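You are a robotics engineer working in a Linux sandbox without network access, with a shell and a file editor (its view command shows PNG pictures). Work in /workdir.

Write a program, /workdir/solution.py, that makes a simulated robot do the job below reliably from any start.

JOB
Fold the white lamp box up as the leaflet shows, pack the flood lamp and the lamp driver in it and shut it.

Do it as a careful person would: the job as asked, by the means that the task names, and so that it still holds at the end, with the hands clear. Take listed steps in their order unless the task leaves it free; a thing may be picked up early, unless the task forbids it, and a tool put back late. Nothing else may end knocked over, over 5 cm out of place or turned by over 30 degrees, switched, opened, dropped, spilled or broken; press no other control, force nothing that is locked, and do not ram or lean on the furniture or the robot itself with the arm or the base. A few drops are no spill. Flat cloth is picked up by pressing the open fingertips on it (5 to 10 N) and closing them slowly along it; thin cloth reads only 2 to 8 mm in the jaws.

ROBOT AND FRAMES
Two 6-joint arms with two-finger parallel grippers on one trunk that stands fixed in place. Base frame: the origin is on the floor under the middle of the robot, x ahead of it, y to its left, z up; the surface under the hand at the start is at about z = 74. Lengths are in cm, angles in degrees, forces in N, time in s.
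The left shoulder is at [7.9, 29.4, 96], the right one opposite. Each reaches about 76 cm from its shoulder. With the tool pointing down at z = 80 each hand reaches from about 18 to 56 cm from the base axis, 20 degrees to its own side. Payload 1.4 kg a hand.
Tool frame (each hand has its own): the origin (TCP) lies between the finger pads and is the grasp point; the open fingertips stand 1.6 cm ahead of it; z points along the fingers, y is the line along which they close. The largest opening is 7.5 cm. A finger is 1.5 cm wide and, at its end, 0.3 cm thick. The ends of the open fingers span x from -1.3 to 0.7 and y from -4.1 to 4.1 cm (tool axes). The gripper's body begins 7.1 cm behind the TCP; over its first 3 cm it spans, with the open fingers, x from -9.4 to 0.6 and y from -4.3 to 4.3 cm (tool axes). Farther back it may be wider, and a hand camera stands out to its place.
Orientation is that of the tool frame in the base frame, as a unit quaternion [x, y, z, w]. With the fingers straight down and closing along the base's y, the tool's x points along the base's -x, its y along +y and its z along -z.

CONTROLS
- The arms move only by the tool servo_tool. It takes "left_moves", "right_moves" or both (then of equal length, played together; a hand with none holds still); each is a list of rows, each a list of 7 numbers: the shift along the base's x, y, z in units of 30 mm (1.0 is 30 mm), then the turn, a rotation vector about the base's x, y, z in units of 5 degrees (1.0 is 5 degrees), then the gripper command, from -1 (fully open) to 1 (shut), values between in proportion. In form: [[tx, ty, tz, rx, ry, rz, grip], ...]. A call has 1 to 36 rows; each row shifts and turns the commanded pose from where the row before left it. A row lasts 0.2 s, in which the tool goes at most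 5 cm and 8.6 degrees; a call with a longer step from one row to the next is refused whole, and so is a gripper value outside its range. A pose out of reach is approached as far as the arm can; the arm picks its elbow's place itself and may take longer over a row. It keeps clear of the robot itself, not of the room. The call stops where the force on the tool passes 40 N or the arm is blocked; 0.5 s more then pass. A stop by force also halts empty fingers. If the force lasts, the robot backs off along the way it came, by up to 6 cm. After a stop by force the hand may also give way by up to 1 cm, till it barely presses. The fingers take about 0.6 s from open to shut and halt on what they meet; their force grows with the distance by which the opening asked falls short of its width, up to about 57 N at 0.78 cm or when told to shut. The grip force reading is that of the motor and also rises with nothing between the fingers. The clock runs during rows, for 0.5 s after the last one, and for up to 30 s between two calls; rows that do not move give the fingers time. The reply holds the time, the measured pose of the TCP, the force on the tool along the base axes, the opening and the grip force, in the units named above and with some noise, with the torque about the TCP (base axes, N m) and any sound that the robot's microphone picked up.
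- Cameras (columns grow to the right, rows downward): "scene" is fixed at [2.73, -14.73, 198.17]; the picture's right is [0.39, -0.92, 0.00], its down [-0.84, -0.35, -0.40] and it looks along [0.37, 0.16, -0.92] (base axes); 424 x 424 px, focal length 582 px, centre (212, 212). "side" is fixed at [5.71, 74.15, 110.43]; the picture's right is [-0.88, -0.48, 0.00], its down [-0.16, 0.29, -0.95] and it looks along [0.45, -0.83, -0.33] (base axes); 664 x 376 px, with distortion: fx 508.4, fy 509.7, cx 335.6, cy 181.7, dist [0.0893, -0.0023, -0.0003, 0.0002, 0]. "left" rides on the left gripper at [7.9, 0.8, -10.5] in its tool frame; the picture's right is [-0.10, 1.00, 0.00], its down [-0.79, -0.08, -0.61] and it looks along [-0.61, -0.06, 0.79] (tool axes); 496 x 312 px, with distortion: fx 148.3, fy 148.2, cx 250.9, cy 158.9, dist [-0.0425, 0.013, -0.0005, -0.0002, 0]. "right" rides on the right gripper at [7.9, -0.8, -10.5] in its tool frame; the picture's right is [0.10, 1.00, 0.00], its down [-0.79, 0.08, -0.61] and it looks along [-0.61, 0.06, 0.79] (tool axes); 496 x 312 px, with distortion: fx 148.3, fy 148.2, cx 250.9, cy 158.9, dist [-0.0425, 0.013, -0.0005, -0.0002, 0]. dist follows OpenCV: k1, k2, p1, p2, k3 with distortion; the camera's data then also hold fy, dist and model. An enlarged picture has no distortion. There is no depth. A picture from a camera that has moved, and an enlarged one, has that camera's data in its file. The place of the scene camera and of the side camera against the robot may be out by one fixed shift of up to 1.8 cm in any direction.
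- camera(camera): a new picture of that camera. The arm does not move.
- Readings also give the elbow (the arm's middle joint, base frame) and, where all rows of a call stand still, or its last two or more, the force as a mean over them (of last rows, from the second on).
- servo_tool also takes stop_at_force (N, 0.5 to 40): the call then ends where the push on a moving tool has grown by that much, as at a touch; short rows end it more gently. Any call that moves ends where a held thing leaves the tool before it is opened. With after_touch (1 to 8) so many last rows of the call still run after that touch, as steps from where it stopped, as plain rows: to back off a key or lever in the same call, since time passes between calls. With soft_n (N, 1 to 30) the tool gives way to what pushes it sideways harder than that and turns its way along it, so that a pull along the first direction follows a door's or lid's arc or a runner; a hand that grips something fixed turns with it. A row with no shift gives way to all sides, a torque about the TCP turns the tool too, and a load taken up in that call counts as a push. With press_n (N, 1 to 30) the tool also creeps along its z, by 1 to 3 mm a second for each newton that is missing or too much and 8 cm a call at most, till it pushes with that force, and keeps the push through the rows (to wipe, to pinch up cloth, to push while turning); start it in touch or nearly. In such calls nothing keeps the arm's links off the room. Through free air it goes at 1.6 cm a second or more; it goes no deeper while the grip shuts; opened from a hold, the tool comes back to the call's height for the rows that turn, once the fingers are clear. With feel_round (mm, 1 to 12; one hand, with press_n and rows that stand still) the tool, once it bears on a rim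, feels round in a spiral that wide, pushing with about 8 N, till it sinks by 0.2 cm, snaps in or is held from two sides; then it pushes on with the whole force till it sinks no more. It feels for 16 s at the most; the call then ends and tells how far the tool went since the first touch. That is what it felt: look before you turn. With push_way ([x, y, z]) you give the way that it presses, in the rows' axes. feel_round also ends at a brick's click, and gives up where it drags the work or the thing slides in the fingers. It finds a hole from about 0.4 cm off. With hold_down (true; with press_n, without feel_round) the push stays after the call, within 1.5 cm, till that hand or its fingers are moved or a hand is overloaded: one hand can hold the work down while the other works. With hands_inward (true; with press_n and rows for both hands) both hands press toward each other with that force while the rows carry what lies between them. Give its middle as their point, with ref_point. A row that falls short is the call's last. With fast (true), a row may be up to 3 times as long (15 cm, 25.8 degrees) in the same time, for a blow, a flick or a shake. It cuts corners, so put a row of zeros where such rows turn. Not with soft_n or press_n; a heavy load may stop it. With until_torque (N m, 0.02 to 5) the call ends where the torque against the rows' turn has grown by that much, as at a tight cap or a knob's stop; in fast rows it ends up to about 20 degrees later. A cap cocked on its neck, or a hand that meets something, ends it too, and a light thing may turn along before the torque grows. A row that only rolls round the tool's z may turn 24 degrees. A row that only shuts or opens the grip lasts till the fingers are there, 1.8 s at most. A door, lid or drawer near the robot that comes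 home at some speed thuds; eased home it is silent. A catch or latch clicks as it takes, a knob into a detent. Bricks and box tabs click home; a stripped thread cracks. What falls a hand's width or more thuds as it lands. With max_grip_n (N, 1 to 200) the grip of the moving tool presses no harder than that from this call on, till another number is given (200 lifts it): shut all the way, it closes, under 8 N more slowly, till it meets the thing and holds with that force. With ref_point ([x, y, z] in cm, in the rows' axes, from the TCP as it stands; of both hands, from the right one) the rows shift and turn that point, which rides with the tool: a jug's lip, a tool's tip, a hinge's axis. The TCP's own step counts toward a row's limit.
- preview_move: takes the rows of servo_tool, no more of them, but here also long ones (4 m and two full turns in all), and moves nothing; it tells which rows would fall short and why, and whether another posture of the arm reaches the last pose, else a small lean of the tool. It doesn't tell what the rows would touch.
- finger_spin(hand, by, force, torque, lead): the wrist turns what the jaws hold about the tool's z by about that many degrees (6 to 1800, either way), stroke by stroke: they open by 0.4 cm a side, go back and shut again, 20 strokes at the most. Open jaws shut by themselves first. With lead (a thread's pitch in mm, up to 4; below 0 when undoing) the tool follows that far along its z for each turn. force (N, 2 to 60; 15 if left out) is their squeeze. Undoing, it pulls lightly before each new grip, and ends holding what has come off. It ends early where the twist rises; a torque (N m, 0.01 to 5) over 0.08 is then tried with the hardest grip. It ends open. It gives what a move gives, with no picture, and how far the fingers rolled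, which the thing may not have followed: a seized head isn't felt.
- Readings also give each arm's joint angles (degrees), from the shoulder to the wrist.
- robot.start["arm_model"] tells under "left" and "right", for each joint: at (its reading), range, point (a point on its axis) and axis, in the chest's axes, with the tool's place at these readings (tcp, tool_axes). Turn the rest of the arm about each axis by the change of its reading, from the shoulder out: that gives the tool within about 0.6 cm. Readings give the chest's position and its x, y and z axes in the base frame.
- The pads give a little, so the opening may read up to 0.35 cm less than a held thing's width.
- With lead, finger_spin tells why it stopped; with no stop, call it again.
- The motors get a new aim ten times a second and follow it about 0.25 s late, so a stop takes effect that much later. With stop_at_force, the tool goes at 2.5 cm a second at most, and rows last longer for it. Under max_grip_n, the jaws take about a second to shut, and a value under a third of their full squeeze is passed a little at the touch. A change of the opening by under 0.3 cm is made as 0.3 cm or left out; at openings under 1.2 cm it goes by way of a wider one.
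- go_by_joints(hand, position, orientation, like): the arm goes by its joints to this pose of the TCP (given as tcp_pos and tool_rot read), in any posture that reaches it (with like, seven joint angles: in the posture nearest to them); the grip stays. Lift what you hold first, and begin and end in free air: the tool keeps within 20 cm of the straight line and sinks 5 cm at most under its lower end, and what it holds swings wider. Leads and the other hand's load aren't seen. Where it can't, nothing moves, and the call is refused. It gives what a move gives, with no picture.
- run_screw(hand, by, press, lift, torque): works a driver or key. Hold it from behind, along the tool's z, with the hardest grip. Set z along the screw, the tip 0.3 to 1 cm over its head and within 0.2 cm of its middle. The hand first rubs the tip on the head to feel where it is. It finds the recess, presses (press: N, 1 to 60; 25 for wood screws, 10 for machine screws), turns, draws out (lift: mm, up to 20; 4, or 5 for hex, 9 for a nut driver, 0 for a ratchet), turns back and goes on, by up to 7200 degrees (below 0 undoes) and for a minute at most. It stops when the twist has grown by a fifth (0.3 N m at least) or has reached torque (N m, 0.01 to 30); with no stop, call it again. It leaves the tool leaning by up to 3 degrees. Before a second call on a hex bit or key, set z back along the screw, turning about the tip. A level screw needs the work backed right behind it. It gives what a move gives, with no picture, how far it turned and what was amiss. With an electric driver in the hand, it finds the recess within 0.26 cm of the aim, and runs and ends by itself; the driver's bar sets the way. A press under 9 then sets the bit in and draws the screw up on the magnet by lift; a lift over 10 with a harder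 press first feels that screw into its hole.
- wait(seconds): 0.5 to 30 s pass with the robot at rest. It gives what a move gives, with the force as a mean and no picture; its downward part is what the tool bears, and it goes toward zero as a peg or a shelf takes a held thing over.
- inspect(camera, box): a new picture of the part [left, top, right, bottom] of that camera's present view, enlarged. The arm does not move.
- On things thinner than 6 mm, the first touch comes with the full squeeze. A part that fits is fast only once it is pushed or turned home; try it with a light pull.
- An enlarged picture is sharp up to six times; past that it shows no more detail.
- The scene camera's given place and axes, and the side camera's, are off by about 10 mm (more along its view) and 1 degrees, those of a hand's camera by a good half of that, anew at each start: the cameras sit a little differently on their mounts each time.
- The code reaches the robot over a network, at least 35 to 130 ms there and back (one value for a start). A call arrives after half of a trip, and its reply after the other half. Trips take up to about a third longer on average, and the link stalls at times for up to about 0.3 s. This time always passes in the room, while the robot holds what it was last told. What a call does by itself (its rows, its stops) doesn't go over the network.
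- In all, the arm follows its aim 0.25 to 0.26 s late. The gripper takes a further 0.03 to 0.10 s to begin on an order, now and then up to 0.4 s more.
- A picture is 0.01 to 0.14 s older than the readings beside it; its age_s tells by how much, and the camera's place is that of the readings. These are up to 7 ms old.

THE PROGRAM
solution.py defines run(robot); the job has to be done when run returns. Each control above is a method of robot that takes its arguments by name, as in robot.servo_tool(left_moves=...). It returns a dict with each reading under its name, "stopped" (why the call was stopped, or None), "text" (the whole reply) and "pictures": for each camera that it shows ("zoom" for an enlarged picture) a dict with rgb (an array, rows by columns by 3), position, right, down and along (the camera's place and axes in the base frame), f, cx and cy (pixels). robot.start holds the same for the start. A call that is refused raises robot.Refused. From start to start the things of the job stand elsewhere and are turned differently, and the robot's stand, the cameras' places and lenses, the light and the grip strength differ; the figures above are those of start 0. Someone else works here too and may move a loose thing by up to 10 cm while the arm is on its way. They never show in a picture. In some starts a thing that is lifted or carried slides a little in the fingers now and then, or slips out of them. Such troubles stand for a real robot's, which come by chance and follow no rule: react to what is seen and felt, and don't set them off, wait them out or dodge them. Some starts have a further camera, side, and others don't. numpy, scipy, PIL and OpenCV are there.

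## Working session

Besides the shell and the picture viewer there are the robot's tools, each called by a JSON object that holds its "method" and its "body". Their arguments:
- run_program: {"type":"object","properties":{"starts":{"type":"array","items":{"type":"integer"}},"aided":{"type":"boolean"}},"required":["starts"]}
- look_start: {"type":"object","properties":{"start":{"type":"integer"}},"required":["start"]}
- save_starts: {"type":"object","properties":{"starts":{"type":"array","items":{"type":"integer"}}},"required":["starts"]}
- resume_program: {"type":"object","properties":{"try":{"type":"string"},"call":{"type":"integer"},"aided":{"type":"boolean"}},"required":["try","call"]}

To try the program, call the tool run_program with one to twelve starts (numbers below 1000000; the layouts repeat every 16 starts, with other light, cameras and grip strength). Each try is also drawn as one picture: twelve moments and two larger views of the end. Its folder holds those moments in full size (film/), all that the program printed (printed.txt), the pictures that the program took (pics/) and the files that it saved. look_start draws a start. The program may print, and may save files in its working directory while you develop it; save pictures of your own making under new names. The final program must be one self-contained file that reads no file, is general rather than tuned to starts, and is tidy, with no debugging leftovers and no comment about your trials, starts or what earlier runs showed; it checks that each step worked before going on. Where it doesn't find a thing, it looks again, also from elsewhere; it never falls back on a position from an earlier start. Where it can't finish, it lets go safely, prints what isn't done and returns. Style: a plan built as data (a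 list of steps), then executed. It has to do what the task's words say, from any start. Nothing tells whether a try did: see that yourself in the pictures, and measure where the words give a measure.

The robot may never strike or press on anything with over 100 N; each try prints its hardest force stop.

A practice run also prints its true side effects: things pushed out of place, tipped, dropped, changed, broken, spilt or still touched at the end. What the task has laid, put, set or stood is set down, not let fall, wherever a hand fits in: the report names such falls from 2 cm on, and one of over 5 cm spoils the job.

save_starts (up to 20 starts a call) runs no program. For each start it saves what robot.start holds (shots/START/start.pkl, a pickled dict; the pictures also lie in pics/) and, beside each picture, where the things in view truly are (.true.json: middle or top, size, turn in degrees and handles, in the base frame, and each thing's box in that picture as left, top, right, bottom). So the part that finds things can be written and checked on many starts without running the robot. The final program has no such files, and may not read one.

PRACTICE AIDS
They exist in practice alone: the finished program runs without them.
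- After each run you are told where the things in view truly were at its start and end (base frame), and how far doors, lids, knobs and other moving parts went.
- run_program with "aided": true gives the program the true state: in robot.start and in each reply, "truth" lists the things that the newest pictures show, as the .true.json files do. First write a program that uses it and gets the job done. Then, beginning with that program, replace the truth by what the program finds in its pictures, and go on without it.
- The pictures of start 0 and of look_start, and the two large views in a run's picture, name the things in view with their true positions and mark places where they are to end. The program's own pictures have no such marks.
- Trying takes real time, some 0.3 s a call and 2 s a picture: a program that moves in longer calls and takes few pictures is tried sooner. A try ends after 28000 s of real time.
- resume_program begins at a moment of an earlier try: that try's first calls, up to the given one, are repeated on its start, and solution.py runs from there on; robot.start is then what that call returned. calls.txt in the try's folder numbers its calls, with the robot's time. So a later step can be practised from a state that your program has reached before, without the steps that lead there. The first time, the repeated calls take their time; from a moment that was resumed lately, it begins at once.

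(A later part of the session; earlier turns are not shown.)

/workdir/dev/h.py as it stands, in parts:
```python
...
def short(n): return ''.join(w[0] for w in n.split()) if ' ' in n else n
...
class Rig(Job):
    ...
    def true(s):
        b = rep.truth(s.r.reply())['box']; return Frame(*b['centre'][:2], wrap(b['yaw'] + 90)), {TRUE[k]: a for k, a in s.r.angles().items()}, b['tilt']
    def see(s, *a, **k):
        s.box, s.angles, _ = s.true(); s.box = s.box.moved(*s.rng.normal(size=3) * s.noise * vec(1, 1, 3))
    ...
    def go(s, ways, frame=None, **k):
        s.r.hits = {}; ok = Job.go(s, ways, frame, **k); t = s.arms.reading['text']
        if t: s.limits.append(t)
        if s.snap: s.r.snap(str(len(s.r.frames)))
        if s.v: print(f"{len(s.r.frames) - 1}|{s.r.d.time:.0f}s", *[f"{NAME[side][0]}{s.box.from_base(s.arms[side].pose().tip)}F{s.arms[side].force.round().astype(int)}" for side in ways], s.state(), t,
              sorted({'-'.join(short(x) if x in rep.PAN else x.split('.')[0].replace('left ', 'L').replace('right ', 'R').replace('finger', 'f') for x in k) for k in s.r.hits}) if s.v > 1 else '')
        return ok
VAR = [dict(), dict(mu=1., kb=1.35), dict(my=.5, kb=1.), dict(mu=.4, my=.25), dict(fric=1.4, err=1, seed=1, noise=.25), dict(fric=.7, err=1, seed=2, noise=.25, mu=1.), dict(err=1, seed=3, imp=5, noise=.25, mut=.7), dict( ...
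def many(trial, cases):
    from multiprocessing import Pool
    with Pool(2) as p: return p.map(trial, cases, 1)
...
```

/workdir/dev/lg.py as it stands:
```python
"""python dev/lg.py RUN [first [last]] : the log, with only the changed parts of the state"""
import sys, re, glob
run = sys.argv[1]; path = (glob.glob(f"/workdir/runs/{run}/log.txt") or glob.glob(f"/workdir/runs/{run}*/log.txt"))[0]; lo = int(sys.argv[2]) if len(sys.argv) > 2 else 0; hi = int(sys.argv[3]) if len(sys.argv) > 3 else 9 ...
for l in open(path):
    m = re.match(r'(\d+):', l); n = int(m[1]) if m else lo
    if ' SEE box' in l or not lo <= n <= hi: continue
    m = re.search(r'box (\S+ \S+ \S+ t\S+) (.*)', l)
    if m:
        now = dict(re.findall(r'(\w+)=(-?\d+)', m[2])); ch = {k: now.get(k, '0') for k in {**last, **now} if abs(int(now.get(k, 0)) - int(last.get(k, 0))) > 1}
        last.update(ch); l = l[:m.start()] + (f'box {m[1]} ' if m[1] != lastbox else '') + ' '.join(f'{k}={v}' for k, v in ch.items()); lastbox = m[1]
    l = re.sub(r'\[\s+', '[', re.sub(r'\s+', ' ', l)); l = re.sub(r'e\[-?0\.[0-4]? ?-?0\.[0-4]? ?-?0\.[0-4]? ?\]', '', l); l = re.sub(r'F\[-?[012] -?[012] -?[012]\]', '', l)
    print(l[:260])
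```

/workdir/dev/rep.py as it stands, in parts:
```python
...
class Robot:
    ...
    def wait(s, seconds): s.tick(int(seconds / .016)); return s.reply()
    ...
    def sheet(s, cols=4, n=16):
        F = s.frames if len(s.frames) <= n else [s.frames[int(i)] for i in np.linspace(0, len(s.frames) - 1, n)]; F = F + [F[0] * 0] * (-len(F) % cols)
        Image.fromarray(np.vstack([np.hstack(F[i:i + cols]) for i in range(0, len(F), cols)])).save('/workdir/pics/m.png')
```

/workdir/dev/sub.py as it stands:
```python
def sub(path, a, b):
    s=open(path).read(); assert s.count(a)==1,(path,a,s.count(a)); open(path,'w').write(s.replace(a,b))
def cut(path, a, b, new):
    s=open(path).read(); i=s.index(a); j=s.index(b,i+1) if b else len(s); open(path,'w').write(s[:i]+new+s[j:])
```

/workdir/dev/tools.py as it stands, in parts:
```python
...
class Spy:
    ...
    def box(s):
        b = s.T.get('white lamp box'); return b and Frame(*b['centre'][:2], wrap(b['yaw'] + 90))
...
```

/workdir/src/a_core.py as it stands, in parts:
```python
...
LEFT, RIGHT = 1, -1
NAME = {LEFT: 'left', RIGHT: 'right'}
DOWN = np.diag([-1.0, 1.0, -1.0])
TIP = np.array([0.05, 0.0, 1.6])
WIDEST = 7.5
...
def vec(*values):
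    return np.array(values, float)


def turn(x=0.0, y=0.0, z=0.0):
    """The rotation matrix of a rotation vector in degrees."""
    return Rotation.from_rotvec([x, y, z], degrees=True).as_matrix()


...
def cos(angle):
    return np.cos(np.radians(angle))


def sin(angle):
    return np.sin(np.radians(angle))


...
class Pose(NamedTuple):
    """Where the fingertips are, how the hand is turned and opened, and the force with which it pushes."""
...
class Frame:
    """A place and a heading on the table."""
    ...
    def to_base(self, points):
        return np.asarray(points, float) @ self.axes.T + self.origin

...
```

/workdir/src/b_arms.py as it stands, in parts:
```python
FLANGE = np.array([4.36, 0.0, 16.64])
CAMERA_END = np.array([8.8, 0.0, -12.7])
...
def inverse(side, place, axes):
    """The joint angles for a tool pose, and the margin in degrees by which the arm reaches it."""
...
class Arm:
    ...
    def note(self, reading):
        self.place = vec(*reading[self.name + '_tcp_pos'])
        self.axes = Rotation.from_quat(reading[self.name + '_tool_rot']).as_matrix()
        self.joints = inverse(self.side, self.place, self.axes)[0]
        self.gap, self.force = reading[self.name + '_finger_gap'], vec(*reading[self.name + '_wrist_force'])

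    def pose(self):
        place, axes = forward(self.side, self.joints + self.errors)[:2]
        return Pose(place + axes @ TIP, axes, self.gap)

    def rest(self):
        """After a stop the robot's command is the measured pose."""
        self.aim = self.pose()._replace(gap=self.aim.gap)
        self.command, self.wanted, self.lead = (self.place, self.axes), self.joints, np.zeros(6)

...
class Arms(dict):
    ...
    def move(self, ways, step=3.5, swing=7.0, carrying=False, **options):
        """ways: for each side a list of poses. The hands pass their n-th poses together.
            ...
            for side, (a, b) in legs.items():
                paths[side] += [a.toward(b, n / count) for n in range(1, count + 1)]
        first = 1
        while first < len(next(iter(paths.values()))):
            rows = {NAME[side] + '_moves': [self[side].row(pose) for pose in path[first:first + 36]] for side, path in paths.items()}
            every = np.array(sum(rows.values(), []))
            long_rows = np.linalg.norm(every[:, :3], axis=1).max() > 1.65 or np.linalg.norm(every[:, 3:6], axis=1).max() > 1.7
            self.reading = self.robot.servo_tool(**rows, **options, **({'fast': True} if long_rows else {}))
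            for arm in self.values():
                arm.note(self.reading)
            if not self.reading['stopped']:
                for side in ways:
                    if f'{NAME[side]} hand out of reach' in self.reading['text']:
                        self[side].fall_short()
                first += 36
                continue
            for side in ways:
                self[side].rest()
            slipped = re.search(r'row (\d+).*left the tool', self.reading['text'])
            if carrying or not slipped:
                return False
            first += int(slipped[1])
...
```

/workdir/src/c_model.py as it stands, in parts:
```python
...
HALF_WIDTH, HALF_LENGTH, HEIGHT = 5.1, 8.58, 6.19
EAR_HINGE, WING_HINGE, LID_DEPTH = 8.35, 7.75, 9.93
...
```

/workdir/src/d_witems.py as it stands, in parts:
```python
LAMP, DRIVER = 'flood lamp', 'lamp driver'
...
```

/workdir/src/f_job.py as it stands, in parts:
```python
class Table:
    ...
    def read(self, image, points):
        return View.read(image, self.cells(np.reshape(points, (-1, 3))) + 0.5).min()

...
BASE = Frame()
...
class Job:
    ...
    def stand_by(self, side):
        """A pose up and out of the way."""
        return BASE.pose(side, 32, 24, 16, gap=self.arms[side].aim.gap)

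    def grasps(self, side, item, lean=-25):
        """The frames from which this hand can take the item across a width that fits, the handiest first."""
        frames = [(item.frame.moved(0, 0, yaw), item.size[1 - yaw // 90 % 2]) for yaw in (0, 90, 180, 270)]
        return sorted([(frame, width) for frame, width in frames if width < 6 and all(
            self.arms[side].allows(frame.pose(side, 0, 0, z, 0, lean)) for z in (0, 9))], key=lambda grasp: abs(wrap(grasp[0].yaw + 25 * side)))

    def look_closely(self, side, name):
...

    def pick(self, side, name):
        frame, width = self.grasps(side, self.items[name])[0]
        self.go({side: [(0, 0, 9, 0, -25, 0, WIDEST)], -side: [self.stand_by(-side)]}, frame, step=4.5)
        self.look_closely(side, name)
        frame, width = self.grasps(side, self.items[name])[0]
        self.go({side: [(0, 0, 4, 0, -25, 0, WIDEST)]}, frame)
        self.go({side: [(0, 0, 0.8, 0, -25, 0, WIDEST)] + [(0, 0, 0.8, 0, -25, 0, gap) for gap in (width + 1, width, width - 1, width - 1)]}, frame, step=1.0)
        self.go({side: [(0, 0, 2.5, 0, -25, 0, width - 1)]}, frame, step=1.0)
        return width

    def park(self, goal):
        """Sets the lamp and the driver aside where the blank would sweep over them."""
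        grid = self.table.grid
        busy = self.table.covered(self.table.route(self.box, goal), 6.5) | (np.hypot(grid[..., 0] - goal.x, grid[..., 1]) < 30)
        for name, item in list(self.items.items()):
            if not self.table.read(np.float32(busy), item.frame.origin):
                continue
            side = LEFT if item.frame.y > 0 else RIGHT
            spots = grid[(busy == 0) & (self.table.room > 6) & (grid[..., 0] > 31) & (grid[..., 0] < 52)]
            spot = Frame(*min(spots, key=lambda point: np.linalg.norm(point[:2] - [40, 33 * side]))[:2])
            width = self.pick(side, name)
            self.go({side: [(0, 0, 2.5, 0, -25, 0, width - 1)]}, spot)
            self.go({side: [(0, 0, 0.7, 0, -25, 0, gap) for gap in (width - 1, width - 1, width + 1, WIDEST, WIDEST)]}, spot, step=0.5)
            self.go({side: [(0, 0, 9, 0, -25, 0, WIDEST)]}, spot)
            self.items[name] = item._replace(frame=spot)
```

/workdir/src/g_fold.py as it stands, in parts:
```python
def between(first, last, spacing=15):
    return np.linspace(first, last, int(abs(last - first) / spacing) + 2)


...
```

```bash
cd /workdir && cat /tmp/r7.out; python dev/lg.py 041
```

```text
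front=75 back=50 lfe=99 lbe=106 rfe=102 rbe=87 | front=90 back=90 | back=90 | ro=90 rt=95 ri=85 | 39.3 8.7 -7 t19 front=82 back=83 lfe=89 lbe=89 lo=90 lt=72 li=109 lw=95 rfe=90 rbe=90 ro=90 rt=80 ri=99 R 195 []
front=75 back=34 lfe=99 lbe=97 rfe=102 rbe=83 | front=90 back=90 | back=87 | ro=90 rt=88 ri=92 | 39.6 -0.7 -2 t0 front=88 back=87 lfe=90 lbe=90 lo=90 lt=88 li=91 lw=7 rfe=90 rbe=89 ro=90 rt=83 ri=96 LR 195 []
front=75 back=63 lfe=99 lbe=93 rfe=100 rbe=88 | front=90 back=90 | back=90 | ro=90 rt=96 ri=85 | 39.9 -0.5 -1 t0 front=88 back=90 lfe=90 lbe=90 lo=90 lt=93 li=86 lw=2 rfe=90 rbe=89 ro=90 rt=93 ri=87 LR 192 []
front=77 back=22 lfe=99 lbe=104 rfe=104 rbe=82 | front=90 back=1 | back=1 | ro=89 rt=96 ri=85 | 39.1 -0.5 -0 t0 front=85 lfe=89 lbe=104 lo=89 lt=88 li=91 rfe=89 rbe=82 ro=89 rt=85 ri=94 rw=2 LR 194 ['LIMIT right [ 37.  35. 124.  23. 101.  33.] wrist [ 31. -11.  90.] cam [ 18. -13.  85.]heard: click']
front=111 back=5 lfe=-58 lbe=107 rfe=-70 rbe=106 | front=179 back=1 | back=1 | ro=90 rt=58 ri=122 | 39.0 -0.9 -11 t1 front=178 lfe=-90 lbe=107 lo=90 lt=49 li=130 rfe=-90 rbe=106 ro=51 rt=54 ri=79  230 ['LIMIT right [-2. 84. 15. 68. 58. 70.] wrist [ 61. -32.  94.] cam [ 56. -19.  96.]']
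front=77 back=34 lfe=97 lbe=95 rfe=101 rbe=84 | front=90 back=90 | back=88 | ro=90 rt=95 ri=85 | 38.5 -0.4 -0 t0 front=90 back=88 lfe=90 lbe=90 lo=90 lt=87 li=92 rfe=90 rbe=89 ro=90 rt=87 ri=93 LR 194 ['LIMIT right [ 38.  35. 124.  23. 101.  35.] wrist [ 31. -11.  90.] cam [ 18. -12.  85.]heard: click']
front=75 back=43 lfe=101 lbe=98 rfe=101 rbe=85 | front=88 back=90 | back=88 | ro=89 rt=93 ri=88 | 40.8 7.0 -11 t17 front=83 back=83 lfe=90 lbe=90 lo=91 lt=28 li=151 lw=91 rfe=89 rbe=89 ro=89 rt=81 ri=98 rw=6 R 204 []
front=75 back=44 lfe=86 lbe=106 rfe=92 rbe=85 | front=82 back=90 | back=89 | ro=90 rt=87 ri=93 | 39.7 -1.0 -3 t0 front=83 back=88 lfe=90 lbe=90 lo=90 lt=83 li=97 lw=5 rfe=89 rbe=89 ro=90 rt=82 ri=98 LR 195 []
72:156s r[-2.5 -3.2 0.8] l[-2.6 22. 13.1] box 40.6 0.1 2 t0 front=87 back=89 tuck=4 lfe=-12 lbe=-17 rfe=-12 rbe=-16
73:158s r[-2.4 -3.5 -0. ]F[0 2 12] 
74:160s l[7.4 10.9 2.9] 
75:168s l[5.1 5.4 3. ] back=74 lbe=172
76:170s l[2.4 15.2 6. ] lbe=98
77:173s l[-7.2 11.1 3.1] 
78:179s l[-5.3 5.5 3.2]e[-1.1 -0.5 0.2] front=70 lfe=166
79:181s l[-2. 15.1 6.1] front=73 lfe=93
80:183s r[-3.5 -4.1 13.5]e[0.5 0.2 0.5] 
81:185s r[-3. -21.3 16. ] 
82:188s l[-2.4 3.2 0.8] r[-2.6 -22. 13.2] 
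83:190s l[-2.4 3.7 -0.1]F[2 -2 12] 
84:193s r[8.3 -10.7 3.2]F[3 0 -1] 
85:201s r[6.2 -5.2 4.2]e[1.5 0.4 1.5] back=54 rbe=156
86:203s r[3.3 -15. 6.3] back=68 rbe=87
87:206s r[-7.9 -10.9 3.3] front=76 rfe=-9
88:212s r[-5.7 -5.3 3.4]e[-1.4 0.5 0.5] front=65 rfe=163
89:214s r[-2.8 -14.9 6.2] front=73 rfe=91
90:216s l[-3.6 4. 13.5]e[0.5 -0.2 0.5] 
90:216s CP ears 
91:220s l[-0.8 4. 0.6] r[-2.5 -22. 13.3]e[0.5 0. 0.3] 
92:222s l[-0.8 4.2 -0.1]F[0 -1 13] 
93:226s r[-7.8 -6.4 2.9] 
94:228s r[-5.8 -6.7 3.6] front=92
95:230s r[-6.4 -19.9 12.4]e[0.6 0.1 0.4] 
96:234s r[8. -6.5 2.6]F[3 0 0] 
97:237s r[5.3 -6.6 3.9]e[0.5 0.4 0.4]F[4 0 -2] box 40.6 0.2 2 t0 back=92
98:240s r[3.2 -21.6 10.6]e[0.1 0.4 0.6] 
98:240s CP righted 
99:242s r[-2.5 -22.3 1.2] 
100:245s r[-2.3 -21. -0.3]e[0.1 0.6 -0.3]F[-2 -14 3] 
101:248s r[-2.2 -16. 5.3]e[0.3 0.6 0.5] rt=9 ri=77
102:250s r[-2.3 -23.8 5.1] rt=0 ri=36
103:252s r[-2.2 -18.8 2.5] 
104:254s r[-1.9 -18.4 2.7]e[0.1 0.7 0.4] ri=42
105:258s r[-2.2 -14.8 9. ]F[0 3 -3] box 40.3 0.0 0 t3 back=86 ri=18 ro=48
106:260s r[-1.3 -16.9 12.9]e[0.7 0.3 0.7] box 40.3 0.1 0 t0 
107:262s r[-2. -15.3 4. ] ro=41
108:265s r[-1.2 -6.4 7.8]e[0.5 0.2 0.8] rbe=90 rt=11 ri=58 ro=90
109:268s r[-2. -6.1 5.2]e[-0.3 0.5 -0.9]F[2 1 18] rt=99 ri=45
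111:274s r[-1.6 -10.9 9.2] rfe=89 rbe=87 rt=58 ro=50
111:274s tab 6.86 8.16 50.0 57.5 45.3 
112:276s r[-1.4 -7.6 5.3] rbe=89 ro=83
113:281s r[-1.5 -7.8 3.1] rt=90 ri=78 ro=90
114:282s TEXT stopped in row 3 (right hand): the held thing left the tool; the commanded pose is now the measured one 
114:282s r[-1.4 -8.3 3.2] rt=74 ri=106
114:282s tab 8.14 0.18 90.0 73.9 106.4 
115:283s r[-1.5 -8.1 3.2] 
116:285s r[-1.9 -8.3 2.9]F[2 0 13] 
117:287s TEXT heard: click 
117:287s r[-2.1 -8.4 2.6]F[2 1 17] back=88 rt=90 ri=91
119:291s r[-1.7 -8.3 2.8]F[0 0 12] rt=92 ri=89
119:291s tab 8.15 0.04 89.6 91.5 89.0 
120:292s TEXT left hand out of reach, approached as far as the arm can: row 1 (row 1: the arm would meet the other arm; short by 5.4 cm and 10.0 degrees) 
120:292s l[2.7 1. 2.8] 
121:296s l[-2.1 23.3 7.1]e[0.4 -0.7 0.1] 
121:296s CP right 
122:298s l[-2.3 22.1 1.2]e[0.2 -0.5 0.2] 
123:301s l[-2. 20.9 -0.3]e[0.5 -0.7 -0.3]F[-1 12 6] box 40.3 -0.1 0 t0 
124:304s l[-1.9 15.7 5.3]e[0.6 -0.8 0.5] box 40.4 -0.5 0 t0 lt=9 li=74
125:306s l[-2. 23.5 5. ]e[0.5 -0.1 -0. ] lt=0 li=35
126:307s l[-1.9 18.6 2.5]e[0.1 -0.5 0.2] 
127:309s l[-1.5 18.1 2.7]e[0.5 -1. 0.4] lt=2 li=43
128:313s l[-2.3 15. 8.8] box 40.4 -0.5 0 t10 li=27 lo=42
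129:314s l[-1. 16.6 13. ]e[1. -0.6 0.8] box 40.4 -0.5 0 t3 li=21
130:317s l[-1.8 15.1 4. ] box 40.4 -0.5 0 t2 
131:320s l[-0.9 6.1 7.8]e[0.8 -0.5 0.8]F[-1 2 3] box 40.4 -0.5 -1 t1 lt=12 li=59 lo=90
132:322s l[-1.9 5.8 5. ]e[-0.2 -0.8 -1.1]F[1 0 19] box 40.4 -0.5 -1 t0 lbe=90 lt=96 li=47
134:329s l[-1.4 10.5 9.2]e[0.3 -0.5 0.2] lfe=89 lt=54 lo=50
134:329s tab 6.94 8.30 50.2 54.2 47.1 
135:331s l[-0.9 7.4 5.3]e[0.8 -0.2 0.3] lo=86
136:336s l[-1.2 7.8 3.1]e[0.5 -0.1 0.3] box 40.4 -0.6 -1 t0 lt=86 li=82 lo=90
137:337s TEXT stopped in row 3 (left hand): the held thing left the tool; the commanded pose is now the measured one 
137:337s l[-1.1 8.2 3.3] lfe=91 lt=72 li=106
137:337s tab 7.89 0.20 90.4 71.7 106.2 
138:338s l[-1.1 8.3 3.3]e[0.6 -0.1 0.3] lt=70 li=111
139:340s l[-1.5 8.4 3. ]F[1 0 13] 
140:341s l[-1.6 8.5 2.8]F[2 -2 17] lt=77 li=104
141:343s TEXT heard: click 
141:343s l[-1.9 8.6 2.3]e[-0.2 0.3 -0.7]F[3 -2 20] lt=92 li=88
143:347s l[-1.5 8.4 2.5]F[-1 -2 10] box 40.3 -0.6 -1 t0 lt=94 li=86
143:347s tab 8.14 0.01 89.6 94.4 86.0 
143:347s CP left 
144:348s r[1.2 -7.2 4.7]e[2.9 1.1 1.9] box 40.4 -0.6 -1 t1 
145:351s r[0. -17.9 15.1]e[3.1 1.1 2.1] box 40.4 -0.6 -1 t0 lid=-2
146:352s l[-1.4 8.3 3.1] box 40.2 -0.5 0 t0 front=90 lid=0
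147:355s l[-3. 19.4 12.9] 
148:360s tab 8.02 0.04 89.6 91.7 87.6 
148:360s tab 8.02 0.02 89.6 93.3 86.0 
148:360s CP sides 
```

```bash
cd /workdir
cat > /tmp/j3.py <<'E'
import glob
for p in sorted(glob.glob('/workdir/src/*.py')): exec(open(p).read())
np.set_printoptions(precision=0,suppress=True,linewidth=200)
B=Frame(40.5,0,0)
def show(*p):
    P=B.pose(1,*p); j,m=inverse(1,P.tip-P.axes@TIP,P.axes); print(p,j,round(m),'cam',P.tip+P.axes@(CAMERA_END-TIP),'wrist',P.tip-P.axes@(FLANGE+TIP))
for yaw in (90,-90):
  for out in (50,65):
    for x,y in ((6.5,14),(6.5,11),(3.5,4.5)): show(x,y,11.8,yaw,0,out)
print()
for yaw,ahead,out in ((-90,0,0),(-90,0,30),(-90,0,45),(-90,-15,30),(-90,-15,45),(90,0,45),(90,-10,35)):
    for x,z in ((6.5,24),(6.5,19.5),(3.3,14.5),(-5,6.5)): show(x,3,z,yaw,ahead,out)
E
python /tmp/j3.py
```

```text
(6.5, 14, 11.8, 90, 0, 50) [-1. 43. 94. 45. 40. 88.] 30 cam [ 47.  19. 102.] wrist [47. 31. 94.]
(6.5, 11, 11.8, 90, 0, 50) [ 3. 42. 96. 39. 40. 95.] 23 cam [ 47.  16. 102.] wrist [47. 28. 94.]
(3.5, 4.5, 11.8, 90, 0, 50) [ 13.  36. 107.  22.  42. 110.] 8 cam [ 44.  10. 102.] wrist [44. 21. 94.]
(6.5, 14, 11.8, 90, 0, 65) [-3. 51. 92. 44. 25. 82.] 23 cam [ 47.  23. 100.] wrist [47. 32. 90.]
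(6.5, 11, 11.8, 90, 0, 65) [ 1. 48. 96. 33. 25. 92.] 23 cam [ 47.  20. 100.] wrist [47. 29. 90.]
(3.5, 4.5, 11.8, 90, 0, 65) [ 11.  42. 112.   5.  27. 114.] 4 cam [ 44.  14. 100.] wrist [44. 23. 90.]
(6.5, 14, 11.8, -90, 0, 50) [  7.  34.  92.  46.  40. -80.] 38 cam [47. 31. 88.] wrist [ 47.  25. 101.]
(6.5, 11, 11.8, -90, 0, 50) [ 11.  34.  92.  41.  41. -73.] 39 cam [47. 28. 88.] wrist [ 47.  22. 101.]
(3.5, 4.5, 11.8, -90, 0, 50) [ 21.  30. 100.  27.  44. -60.] 42 cam [44. 21. 88.] wrist [ 44.  16. 101.]
(6.5, 14, 11.8, -90, 0, 65) [  2.  38.  94.  44.  25. -86.] 23 cam [47. 31. 84.] wrist [47. 29. 98.]
(6.5, 11, 11.8, -90, 0, 65) [  6.  36.  97.  34.  26. -76.] 24 cam [47. 28. 84.] wrist [47. 26. 98.]
(3.5, 4.5, 11.8, -90, 0, 65) [ 16.  30. 109.  10.  29. -56.] 27 cam [44. 21. 84.] wrist [44. 19. 98.]

(6.5, 3, 24, -90, 0, 0) [ 37.  61.  14. 105.  90. -53.] -21 cam [ 47.  12. 112.] wrist [ 47.  -1. 116.]
(6.5, 3, 19.5, -90, 0, 0) [ 37.  65.  14. 101.  90. -53.] -13 cam [ 47.  12. 108.] wrist [ 47.  -1. 112.]
(3.3, 3, 14.5, -90, 0, 0) [ 40.  57.  38.  85.  90. -50.] 3 cam [ 44.  12. 103.] wrist [ 44.  -1. 107.]
(-5, 3, 6.5, -90, 0, 0) [ 47.  42.  84.  54.  90. -43.] 34 cam [36. 12. 95.] wrist [36. -1. 99.]
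(6.5, 3, 24, -90, 0, 30) [ 28.  45.  39.  81.  64. -59.] 5 cam [ 47.  18. 106.] wrist [ 47.   8. 116.]
(6.5, 3, 19.5, -90, 0, 30) [ 28.  41.  56.  67.  64. -59.] 14 cam [ 47.  18. 102.] wrist [ 47.   8. 112.]
(3.3, 3, 14.5, -90, 0, 30) [ 30.  34.  80.  50.  64. -56.] 33 cam [44. 18. 97.] wrist [ 44.   8. 107.]
(-5, 3, 6.5, -90, 0, 30) [ 36.  26. 113.  23.  66. -50.] 62 cam [36. 18. 89.] wrist [36.  8. 99.]
(6.5, 3, 24, -90, 0, 45) [ 23.  34.  63.  62.  49. -59.] 19 cam [ 47.  19. 102.] wrist [ 47.  13. 114.]
(6.5, 3, 19.5, -90, 0, 45) [ 23.  34.  74.  52.  49. -59.] 28 cam [47. 19. 97.] wrist [ 47.  13. 110.]
(3.3, 3, 14.5, -90, 0, 45) [ 24.  29.  93.  36.  50. -57.] 47 cam [44. 19. 92.] wrist [ 44.  13. 105.]
(-5, 3, 6.5, -90, 0, 45) [ 30.  23. 124.   7.  52. -50.] 50 cam [36. 19. 84.] wrist [36. 13. 97.]
(6.5, 3, 24, -90, -15, 30) [ 31.  26.  73.  52.  73. -54.] 27 cam [ 44.  18. 106.] wrist [ 42.   8. 115.]
(6.5, 3, 19.5, -90, -15, 30) [ 31.  26.  83.  42.  73. -54.] 37 cam [ 44.  18. 101.] wrist [ 42.   8. 111.]
(3.3, 3, 14.5, -90, -15, 30) [ 33.  22. 100.  28.  74. -52.] 56 cam [41. 18. 96.] wrist [ 39.   8. 106.]
(-5, 3, 6.5, -90, -15, 30) [ 41.  18. 127.   3.  78. -45.] 48 cam [33. 18. 88.] wrist [31.  8. 98.]
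(6.5, 3, 24, -90, -15, 45) [ 26.  19.  88.  35.  58. -53.] 42 cam [ 45.  19. 102.] wrist [ 42.  13. 113.]
(6.5, 3, 19.5, -90, -15, 45) [ 26.  21.  97.  26.  58. -53.] 52 cam [45. 19. 97.] wrist [ 42.  13. 109.]
(3.3, 3, 14.5, -90, -15, 45) [ 28.  18. 112.  11.  59. -51.] 57 cam [41. 19. 92.] wrist [ 39.  13. 104.]
(-5, 3, 6.5, -90, -15, 45) [ 35.  17. 138. -16.  64. -45.] 37 cam [33. 19. 84.] wrist [31. 13. 96.]
(6.5, 3, 24, 90, 0, 45) [ 15.  31.  81.  53.  47. 111.] 7 cam [ 47.   7. 114.] wrist [ 47.  19. 108.]
(6.5, 3, 19.5, 90, 0, 45) [ 15.  33.  88.  44.  47. 111.] 7 cam [ 47.   7. 110.] wrist [ 47.  19. 103.]
(3.3, 3, 14.5, 90, 0, 45) [ 16.  32. 103.  29.  47. 112.] 6 cam [ 44.   7. 105.] wrist [44. 19. 98.]
(-5, 3, 6.5, 90, 0, 45) [ 20.  31. 131.  -1.  48. 118.] 0 cam [36.  7. 97.] wrist [36. 19. 90.]
(6.5, 3, 24, 90, -10, 35) [ 19.  23.  88.  46.  61. 115.] 3 cam [ 44.   4. 115.] wrist [ 44.  17. 110.]
(6.5, 3, 19.5, 90, -10, 35) [ 19.  26.  95.  37.  61. 115.] 3 cam [ 44.   4. 110.] wrist [ 44.  17. 106.]
(3.3, 3, 14.5, 90, -10, 35) [ 20.  24. 110.  22.  61. 116.] 2 cam [ 41.   4. 105.] wrist [ 41.  17. 101.]
(-5, 3, 6.5, 90, -10, 35) [ 26.  23. 137.  -6.  64. 122.] -4 cam [33.  4. 97.] wrist [33. 17. 93.]
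```

```bash
cd /workdir && cat > src/h_shut.py <<'E'
PACKING_LEAN = -35
PACKED_AT = {LAMP: (0.2, 2.3), DRIVER: (0.2, 3.6)}


def pack(job, name):
    side = LEFT if job.items[name].frame.y > 0 else RIGHT
    width = job.pick(side, name, PACKING_LEAN)
    x, y = PACKED_AT[name]

    def pose(x, y, z, gap):
        return x, y, z, 0, PACKING_LEAN, 0, gap
    lifted = job.arms[side].aim
    job.go({side: [lifted._replace(tip=lifted.tip + vec(0, 0, 7)), pose(x - 1, 17, 10, 0), pose(x - 0.5, y, 9, 0)]}, step=2.5, carrying=True)
    job.go({side: [pose(x, y, 3, 0)]}, step=1.5, carrying=True)
    job.go({side: [pose(x, y, 1.1, 0)] * 2}, step=0.5, carrying=True)
    job.go({side: [pose(x, y, 1.1, width + 0.8)] * 4 + [pose(x - 0.3, y, 4, width + 0.8)]}, step=1.0, max_grip_n=200)
    job.go({side: [pose(x - 2, y, 10, width + 0.8), job.stand_by(side)]})
    job.see()


LID_X, WING_LEAN = HALF_WIDTH, 62


def across_lid(side, stages):
    """Poses of a hand that reaches in from the side and closes across the upright lid.

    A stage: how far the front and the rear pad are before the lid, and the fingertips' y and z.
    """
    return {side: [(LID_X - (front + rear) / 2, y, z, -90, 0, WING_LEAN, front - rear) for front, rear, y, z in stages]}


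def wing_arc(first, last):
    """The front fingertip's way round a wing's crease, with the rear finger staying behind the lid."""
    stages = []
    for angle in between(first, last):
        radius = np.interp(angle, (90, 150), (3.0, 2.4))
        front = radius * sin(angle) + np.interp(angle, (0, 90, 180), (-0.6, 0, 0.2))
        stages.append((front, min(front, -0.5), WING_HINGE + radius * cos(angle) + np.interp(angle, (0, 90, 180), (0, 0.45, 0)), 10.8))
    return stages


def hold_lid(job, side):
    job.go({side: [(0, 24, 16, -60, 0, 45, 4), across_lid(side, [(2, -2, 16, 14)])[side][0]]})
    job.go(across_lid(side, [(2, -2, 6.6, 10)]), step=2)
    job.go(across_lid(side, [(0, 0, 6.6, 10)] * 5), max_grip_n=15)
    job.see()


def leave_flat_wing(job, side):
    job.go(across_lid(side, [(1.5, -1.5, 6.6, 10)] * 3 + [(1.5, -1.5, 15.5, 12)]), step=2.5)


def fold_wing(job, side):
    """Sweeps a wing round till it lies on the lid, and holds the two pinched together."""
    job.go(across_lid(side, [(-2, -2, 16, 12), (-2, -2, 11, 10.8)]))
    job.go(across_lid(side, wing_arc(0, 165)), step=0.8, max_grip_n=15)
    job.go(across_lid(side, [(0.2, 0.2, 5.4, 10.8)] * 4 + [(0.7, -0.6, 5.4, 10.8), (0.7, -0.6, 6.4, 10), (0.7, -0.6, 6.4, 10)] + [(0.1, 0.1, 6.4, 10)] * 4))
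    job.see()


def leave_wing(job, side):
    job.go(across_lid(side, [(1, -0.6, 6.4, 10)] * 2 + [(2.2, -0.8, 7, 10.5), (2.8, -1, 9, 11), (2.8, -1, 16, 14)]), step=1.0)


def over_tuck(job, side, lid, tuck, back, spread=0.0, press=0):
    """The rear fingertip on the lid, this far from its edge, and the front one on the tuck flap."""
    def way(angle):
        return vec(-sin(angle), 0, cos(angle))
    edge = vec(LID_X, side * 3, HEIGHT + 0.1) + LID_DEPTH * way(lid)
    rear, front = edge - back * way(lid) + 0.25 * way(lid - 90), edge + 3.2 * way(lid + tuck) + 0.25 * way(lid + tuck - 90)
    across = (rear - front) / np.linalg.norm(rear - front)
    front = front - spread * across
    axes = job.box.axes @ turn(y=-np.degrees(np.arctan2(across[2], across[0]))) @ turn(-side * 35) @ turn(z=-90 * side) @ DOWN
    return Pose(job.box.to_base((rear + front) / 2), axes, np.linalg.norm(rear - front), vec(0, 0, -press))


def fold_tuck(job, side):
    """Sweeps the tuck flap forward and down, with the rear finger behind the lid."""
    def pose(front, z, rear=-0.4):
        return LID_X - (front + min(front, rear)) / 2, 3, z, -90, 0, 35, max(front - rear, 0)
    edge = HEIGHT + 0.1 + LID_DEPTH
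    job.go({side: [(4, 18, 19, -90, 0, 45), (7, 12, 20.5, -90, 0, 38), pose(-1.6, edge + 3.4)]})
    way = [pose(3.4 * sin(angle) - np.interp(angle, (0, 90), (0.6, 0)), edge + 3.4 * cos(angle) + 0.4 * sin(angle)) for angle in between(0, 118)]
    job.go({side: way + way[-1:] * 3}, step=0.8)
    job.see()


def shut_lid(job, side):
    way = [over_tuck(job, side, *stage) for stage in ((5, 115, 1.4), (15, 112, 1.8), (25, 108, 2.3), (35, 108, 3), (47, 113, 3.4), (58, 113, 3.8), (66, 108, 4.2))]
    job.go({side: way}, step=0.7)
    job.see()
    job.go({side: [over_tuck(job, side, *stage) for stage in ((68, 100, 4, 1.5), (80, 90, 3.5, 2), (90, 90, 3, 2), (90, 90, 3, 2, 6))]}, step=0.6)
    job.robot.wait(seconds=3)
    job.see()
    end = job.arms[side].aim
    job.go({side: [end._replace(push=np.zeros(3)), end._replace(tip=end.tip + vec(-2, 0, 6), push=np.zeros(3))]}, step=1.5)
    job.see()
E
cat > /tmp/ed.py <<'E'
exec(open('dev/sub.py').read())
p='src/f_job.py'
cut(p,"    def pick(self, side, name):","    def park(self, goal):",'''    def pick(self, side, name, lean=-25):
        frame, width = self.grasps(side, self.items[name], lean)[0]
        self.go({side: [(0, 0, 9, 0, lean, 0, WIDEST)], -side: [self.stand_by(-side)]}, frame, step=4.5)
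        self.look_closely(side, name)
        frame, width = self.grasps(side, self.items[name], lean)[0]
        self.go({side: [(0, 0, 4, 0, lean, 0, WIDEST)]}, frame)
        self.go({side: [(0, 0, 0.9, 0, lean, 0, WIDEST)]}, frame, step=1.0)
        self.go({side: [(0, 0, 0.9, 0, lean, 0, 0)] * 6 + [(0, 0, 2.5, 0, lean, 0, 0)]}, frame, step=1.0, max_grip_n=30)
        return width

''')
sub(p,"self.go({side: [(0, 0, 2.5, 0, -25, 0, width - 1)]}, spot)","self.go({side: [(0, 0, 2.5, 0, -25, 0, 0)]}, spot)")
sub(p,"for gap in (width - 1, width - 1, width + 1, WIDEST, WIDEST)]}, spot, step=0.5)","for gap in (0, 0, width + 1, WIDEST, WIDEST)]}, spot, step=0.5)")
p='src/b_arms.py'
sub(p,'''            for side in ways:
                self[side].rest()
            slipped''','''            holds = {side: [arm.aim] for side, arm in self.items() if side not in ways and arm.aim.push.any()}
            for arm in self.values():
                arm.rest()
            if holds:
                self.move(holds, step=1.0)
            slipped''')
sub(p,"            slipped = re.search(r'row (\\d+).*left the tool', self.reading['text'])\n","            slipped = re.search(r'row (\\d+).*left the tool', text)\n")
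sub(p,"            for arm in self.values():\n                arm.note(self.reading)\n","            text = self.reading['text']\n            for arm in self.values():\n                arm.note(self.reading)\n")
sub(p,"hand out of reach' in self.reading['text']:","hand out of reach' in text:")
E
python /tmp/ed.py; cat dev/sub.py; cat > /tmp/l1.py <<'E'
exec(open('/workdir/dev/h.py').read())
import mujoco
L,R=1,-1
def boxed(P,v=0,items=True,**k):
    A={'front':90,'back':90,'lid':0,'tuck':4}
    for n in NAME.values(): A.update({f'{n} {p}':a for p,a in (('front ear',90),('back ear',90),('outer',89.7),('top',92),('inner',87.5))})
    I={'flood lamp':(40.7,2.3,0),'lamp driver':(40.7,-3.6,0)} if items else {'flood lamp':(38.7,35,0),'lamp driver':(40,-33,0)}
    g=Rig(v,yaw=0,x=40.5,y=0,angles=A,**{**P,**I,'rev':35,**k}); r=g.r
    if items:
        for n in I: r.d.joint(n).qpos[2]+=.002
    for i,n in enumerate(r.names):
        if any(w in n for w in ('wall','ear')): r.top[i]=np.radians(172); r.ref[i]=np.radians(88)
    for h in NAME.values(): r.d.eq_active[r.m.equality(h+'lock').id]=1
    r.locked={'left','right'}; g.v=0; g.go({1:[(32,24,16)],-1:[(32,24,16)]},BASE); g.v=v; g.see(); return g
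def st(g): b,a,t=g.true(); return f'{b.x:.1f} {b.y:.1f} {b.yaw:.0f} t{t} '+' '.join(f'{short(k)}={a[k]:.0f}' for k in ('lid','tuck','left wing','right wing'))
def trial(P,v=0):
    g=boxed(P,v,snap=v); g.r.VIEW=dict(az=225,el=20,at=(0,0,11),half=20); g.state=lambda: st(g); out=[]
    hold_lid(g,R); g.go({L:[(0,24,16,-60,0,45)]}); fold_wing(g,L); leave_flat_wing(g,R); fold_wing(g,R); out.append(st(g)); leave_wing(g,L); fold_tuck(g,L); leave_wing(g,R); g.see(); out.append(st(g)); shut_lid(g,L); g.r.wait(3); out.append(st(g))
    return g if v else (' | '.join(out),round(g.r.d.time),[t for t in g.limits if 'LIM' in t][:1])
if __name__=='__main__':
  if len(sys.argv)>1:
    for r in many(trial,VAR): print(*r)
  else: g=trial({},2); g.r.sheet(4,20)
E
python /tmp/l1.py
```

```text
def sub(path, a, b):
    s=open(path).read(); assert s.count(a)==1,(path,a,s.count(a)); open(path,'w').write(s.replace(a,b))
def cut(path, a, b, new):
    s=open(path).read(); i=s.index(a); j=s.index(b,i+1) if b else len(s); open(path,'w').write(s[:i]+new+s[j:])
1|5s r[  4.9 -16.1  13.9]F[0 0 0] 40.5 0.0 0 t0 lid=-0 tuck=3 lw=-0 rw=-0  []
2|6s r[ 5.  -6.7  9.9]F[0 0 0] 40.5 0.0 0 t0 lid=-0 tuck=3 lw=-0 rw=-0  []
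3|8s r[ 5.1 -6.7  9.9]F[ 0 -1  2] 40.5 0.0 0 t0 lid=0 tuck=3 lw=-0 rw=0  ['Rf-1-rlw', 'Rf1-rlw', 'lid-Rf-1', 'lid-Rf1', 'rlw-Rslide-1', 'rlw-Rslide1']
4|11s l[ 0.1 24.1 15.9]F[0 0 0] 40.5 0.0 0 t0 lid=0 tuck=3 lw=-0 rw=0  ['Rf-1-rlw', 'Rf1-rlw', 'lid-Rf-1', 'lid-Rf1', 'rlw-Rslide-1', 'rlw-Rslide1']
5|12s l[ 7.  11.2 10.5]F[0 0 0] 40.5 0.0 0 t0 lid=0 tuck=3 lw=-0 rw=0  ['Rf-1-rlw', 'Rf1-rlw', 'lid-Rf-1', 'lid-Rf1', 'rlw-Rslide-1', 'rlw-Rslide1']
6|16s l[ 5.1  7.7 10.3]F[-2  8  3] 40.3 -0.2 -2 t2 lid=8 tuck=3 lw=95 rw=-1  ['Lf-1-llw', 'Lf1-llw', 'Rf-1-rlw', 'Rf1-rlw', 'lid-Rf-1', 'lid-Rf1', 'rlw-Rslide-1', 'rlw-Rslide1']
7|18s l[ 5.4  7.2 10. ]F[0 3 1] 40.1 -0.4 0 t1 lid=7 tuck=3 lw=178 rw=1  ['Lf-1-lid', 'Lf-1-llw', 'Lf1-lid', 'Lf1-llw', 'Rf-1-rlw', 'Rf1-rlw', 'lid-Rf-1', 'lid-Rf1', 'rlw-Rslide-1', 'rlw-Rslide1']
8|20s r[  5.2 -15.6  11.9]F[0 0 0] 40.2 -0.5 0 t0 lid=5 tuck=3 lw=178 rw=0  ['Lf-1-lid', 'Lf-1-llw', 'Lf1-lid', 'Lf1-llw']
9|22s r[  7.  -11.1  10.8]F[0 0 0] 40.2 -0.5 0 t0 lid=5 tuck=3 lw=178 rw=2  ['Lf-1-lid', 'Lf-1-llw', 'Lf1-lid', 'Lf1-llw', 'Rf1-rlw']
10|25s r[ 4.6 -6.3 10.2]F[-1 -2  0] 40.2 -0.5 -1 t0 lid=0 tuck=3 lw=178 rw=152  ['Lf-1-lid', 'Lf-1-llw', 'Lf1-lid', 'Lf1-llw', 'Rf1-rlw', 'lid-Rf-1']
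11|27s r[ 5.  -6.4 10. ]F[1 0 2] 40.1 -0.9 -0 t0 lid=-0 tuck=0 lw=178 rw=180  ['Lf-1-lid', 'Lf-1-llw', 'Lf1-lid', 'Lf1-llw', 'Rf-1-rlw', 'Rf-1-tf', 'Rf1-rlw', 'Rf1-tf', 'lid-Rf-1', 'lid-Rf1']
12|31s l[ 4.3 16.  14.1]F[0 0 0] 40.1 -0.9 -0 t0 lid=-1 tuck=0 lw=109 rw=180  ['Lf-1-llw', 'Rf-1-rlw', 'Rf-1-tf', 'Rf1-rlw', 'Rf1-tf', 'lid-Rf-1', 'lid-Rf1']
13|33s l[ 6.6  3.  19.7]F[0 0 0] 40.1 -0.9 0 t0 lid=-1 tuck=0 lw=109 rw=180  ['Rf-1-rlw', 'Rf-1-tf', 'Rf1-rlw', 'Rf1-tf', 'lid-Rf-1', 'lid-Rf1']
14|37s l[ 7.2  2.9 18.3]F[3 3 8] 39.4 -1.3 6 t0 lid=1 tuck=0 lw=109 rw=180  ['Lf-1-tf', 'Rf-1-rlw', 'Rf-1-tf', 'Rf1-rlw', 'Rf1-tf', 'lid-Rf-1', 'lid-Rf1']
15|40s r[  4.3 -16.   14. ]F[0 0 0] 40.0 -1.5 10 t0 lid=7 tuck=8 lw=109 rw=111  ['Lf-1-tf', 'Rf-1-rlw', 'Rf1-rlw', 'Rf1-tf', 'lid-Rf-1']
16|44s l[-2.6  3.3  7.8]F[0 0 0] 40.0 -1.5 10 t0 lid=88 tuck=5 lw=109 rw=110  ['Lf-1-lid', 'Lf-1-tf']
17|47s l[-3.6  2.7  9.1]F[-25  15  36] 40.0 -1.5 10 t0 lid=87 tuck=56 lw=109 rw=110 LIMIT left [ 58.  34. 146. -43. 106. -46.] wrist [21.  7. 88.] cam [26. 17. 81.] ['Lf-1-tf']
18|52s l[-6.2  3.4 10.1]F[0 0 0] 40.1 -1.6 10 t0 lid=74 tuck=38 lw=109 rw=110 LIMIT left [ 61.  13. 146. -31. 113. -45.] wrist [20.  5. 96.] cam [26. 15. 89.] ['Lf-1-tf']
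```

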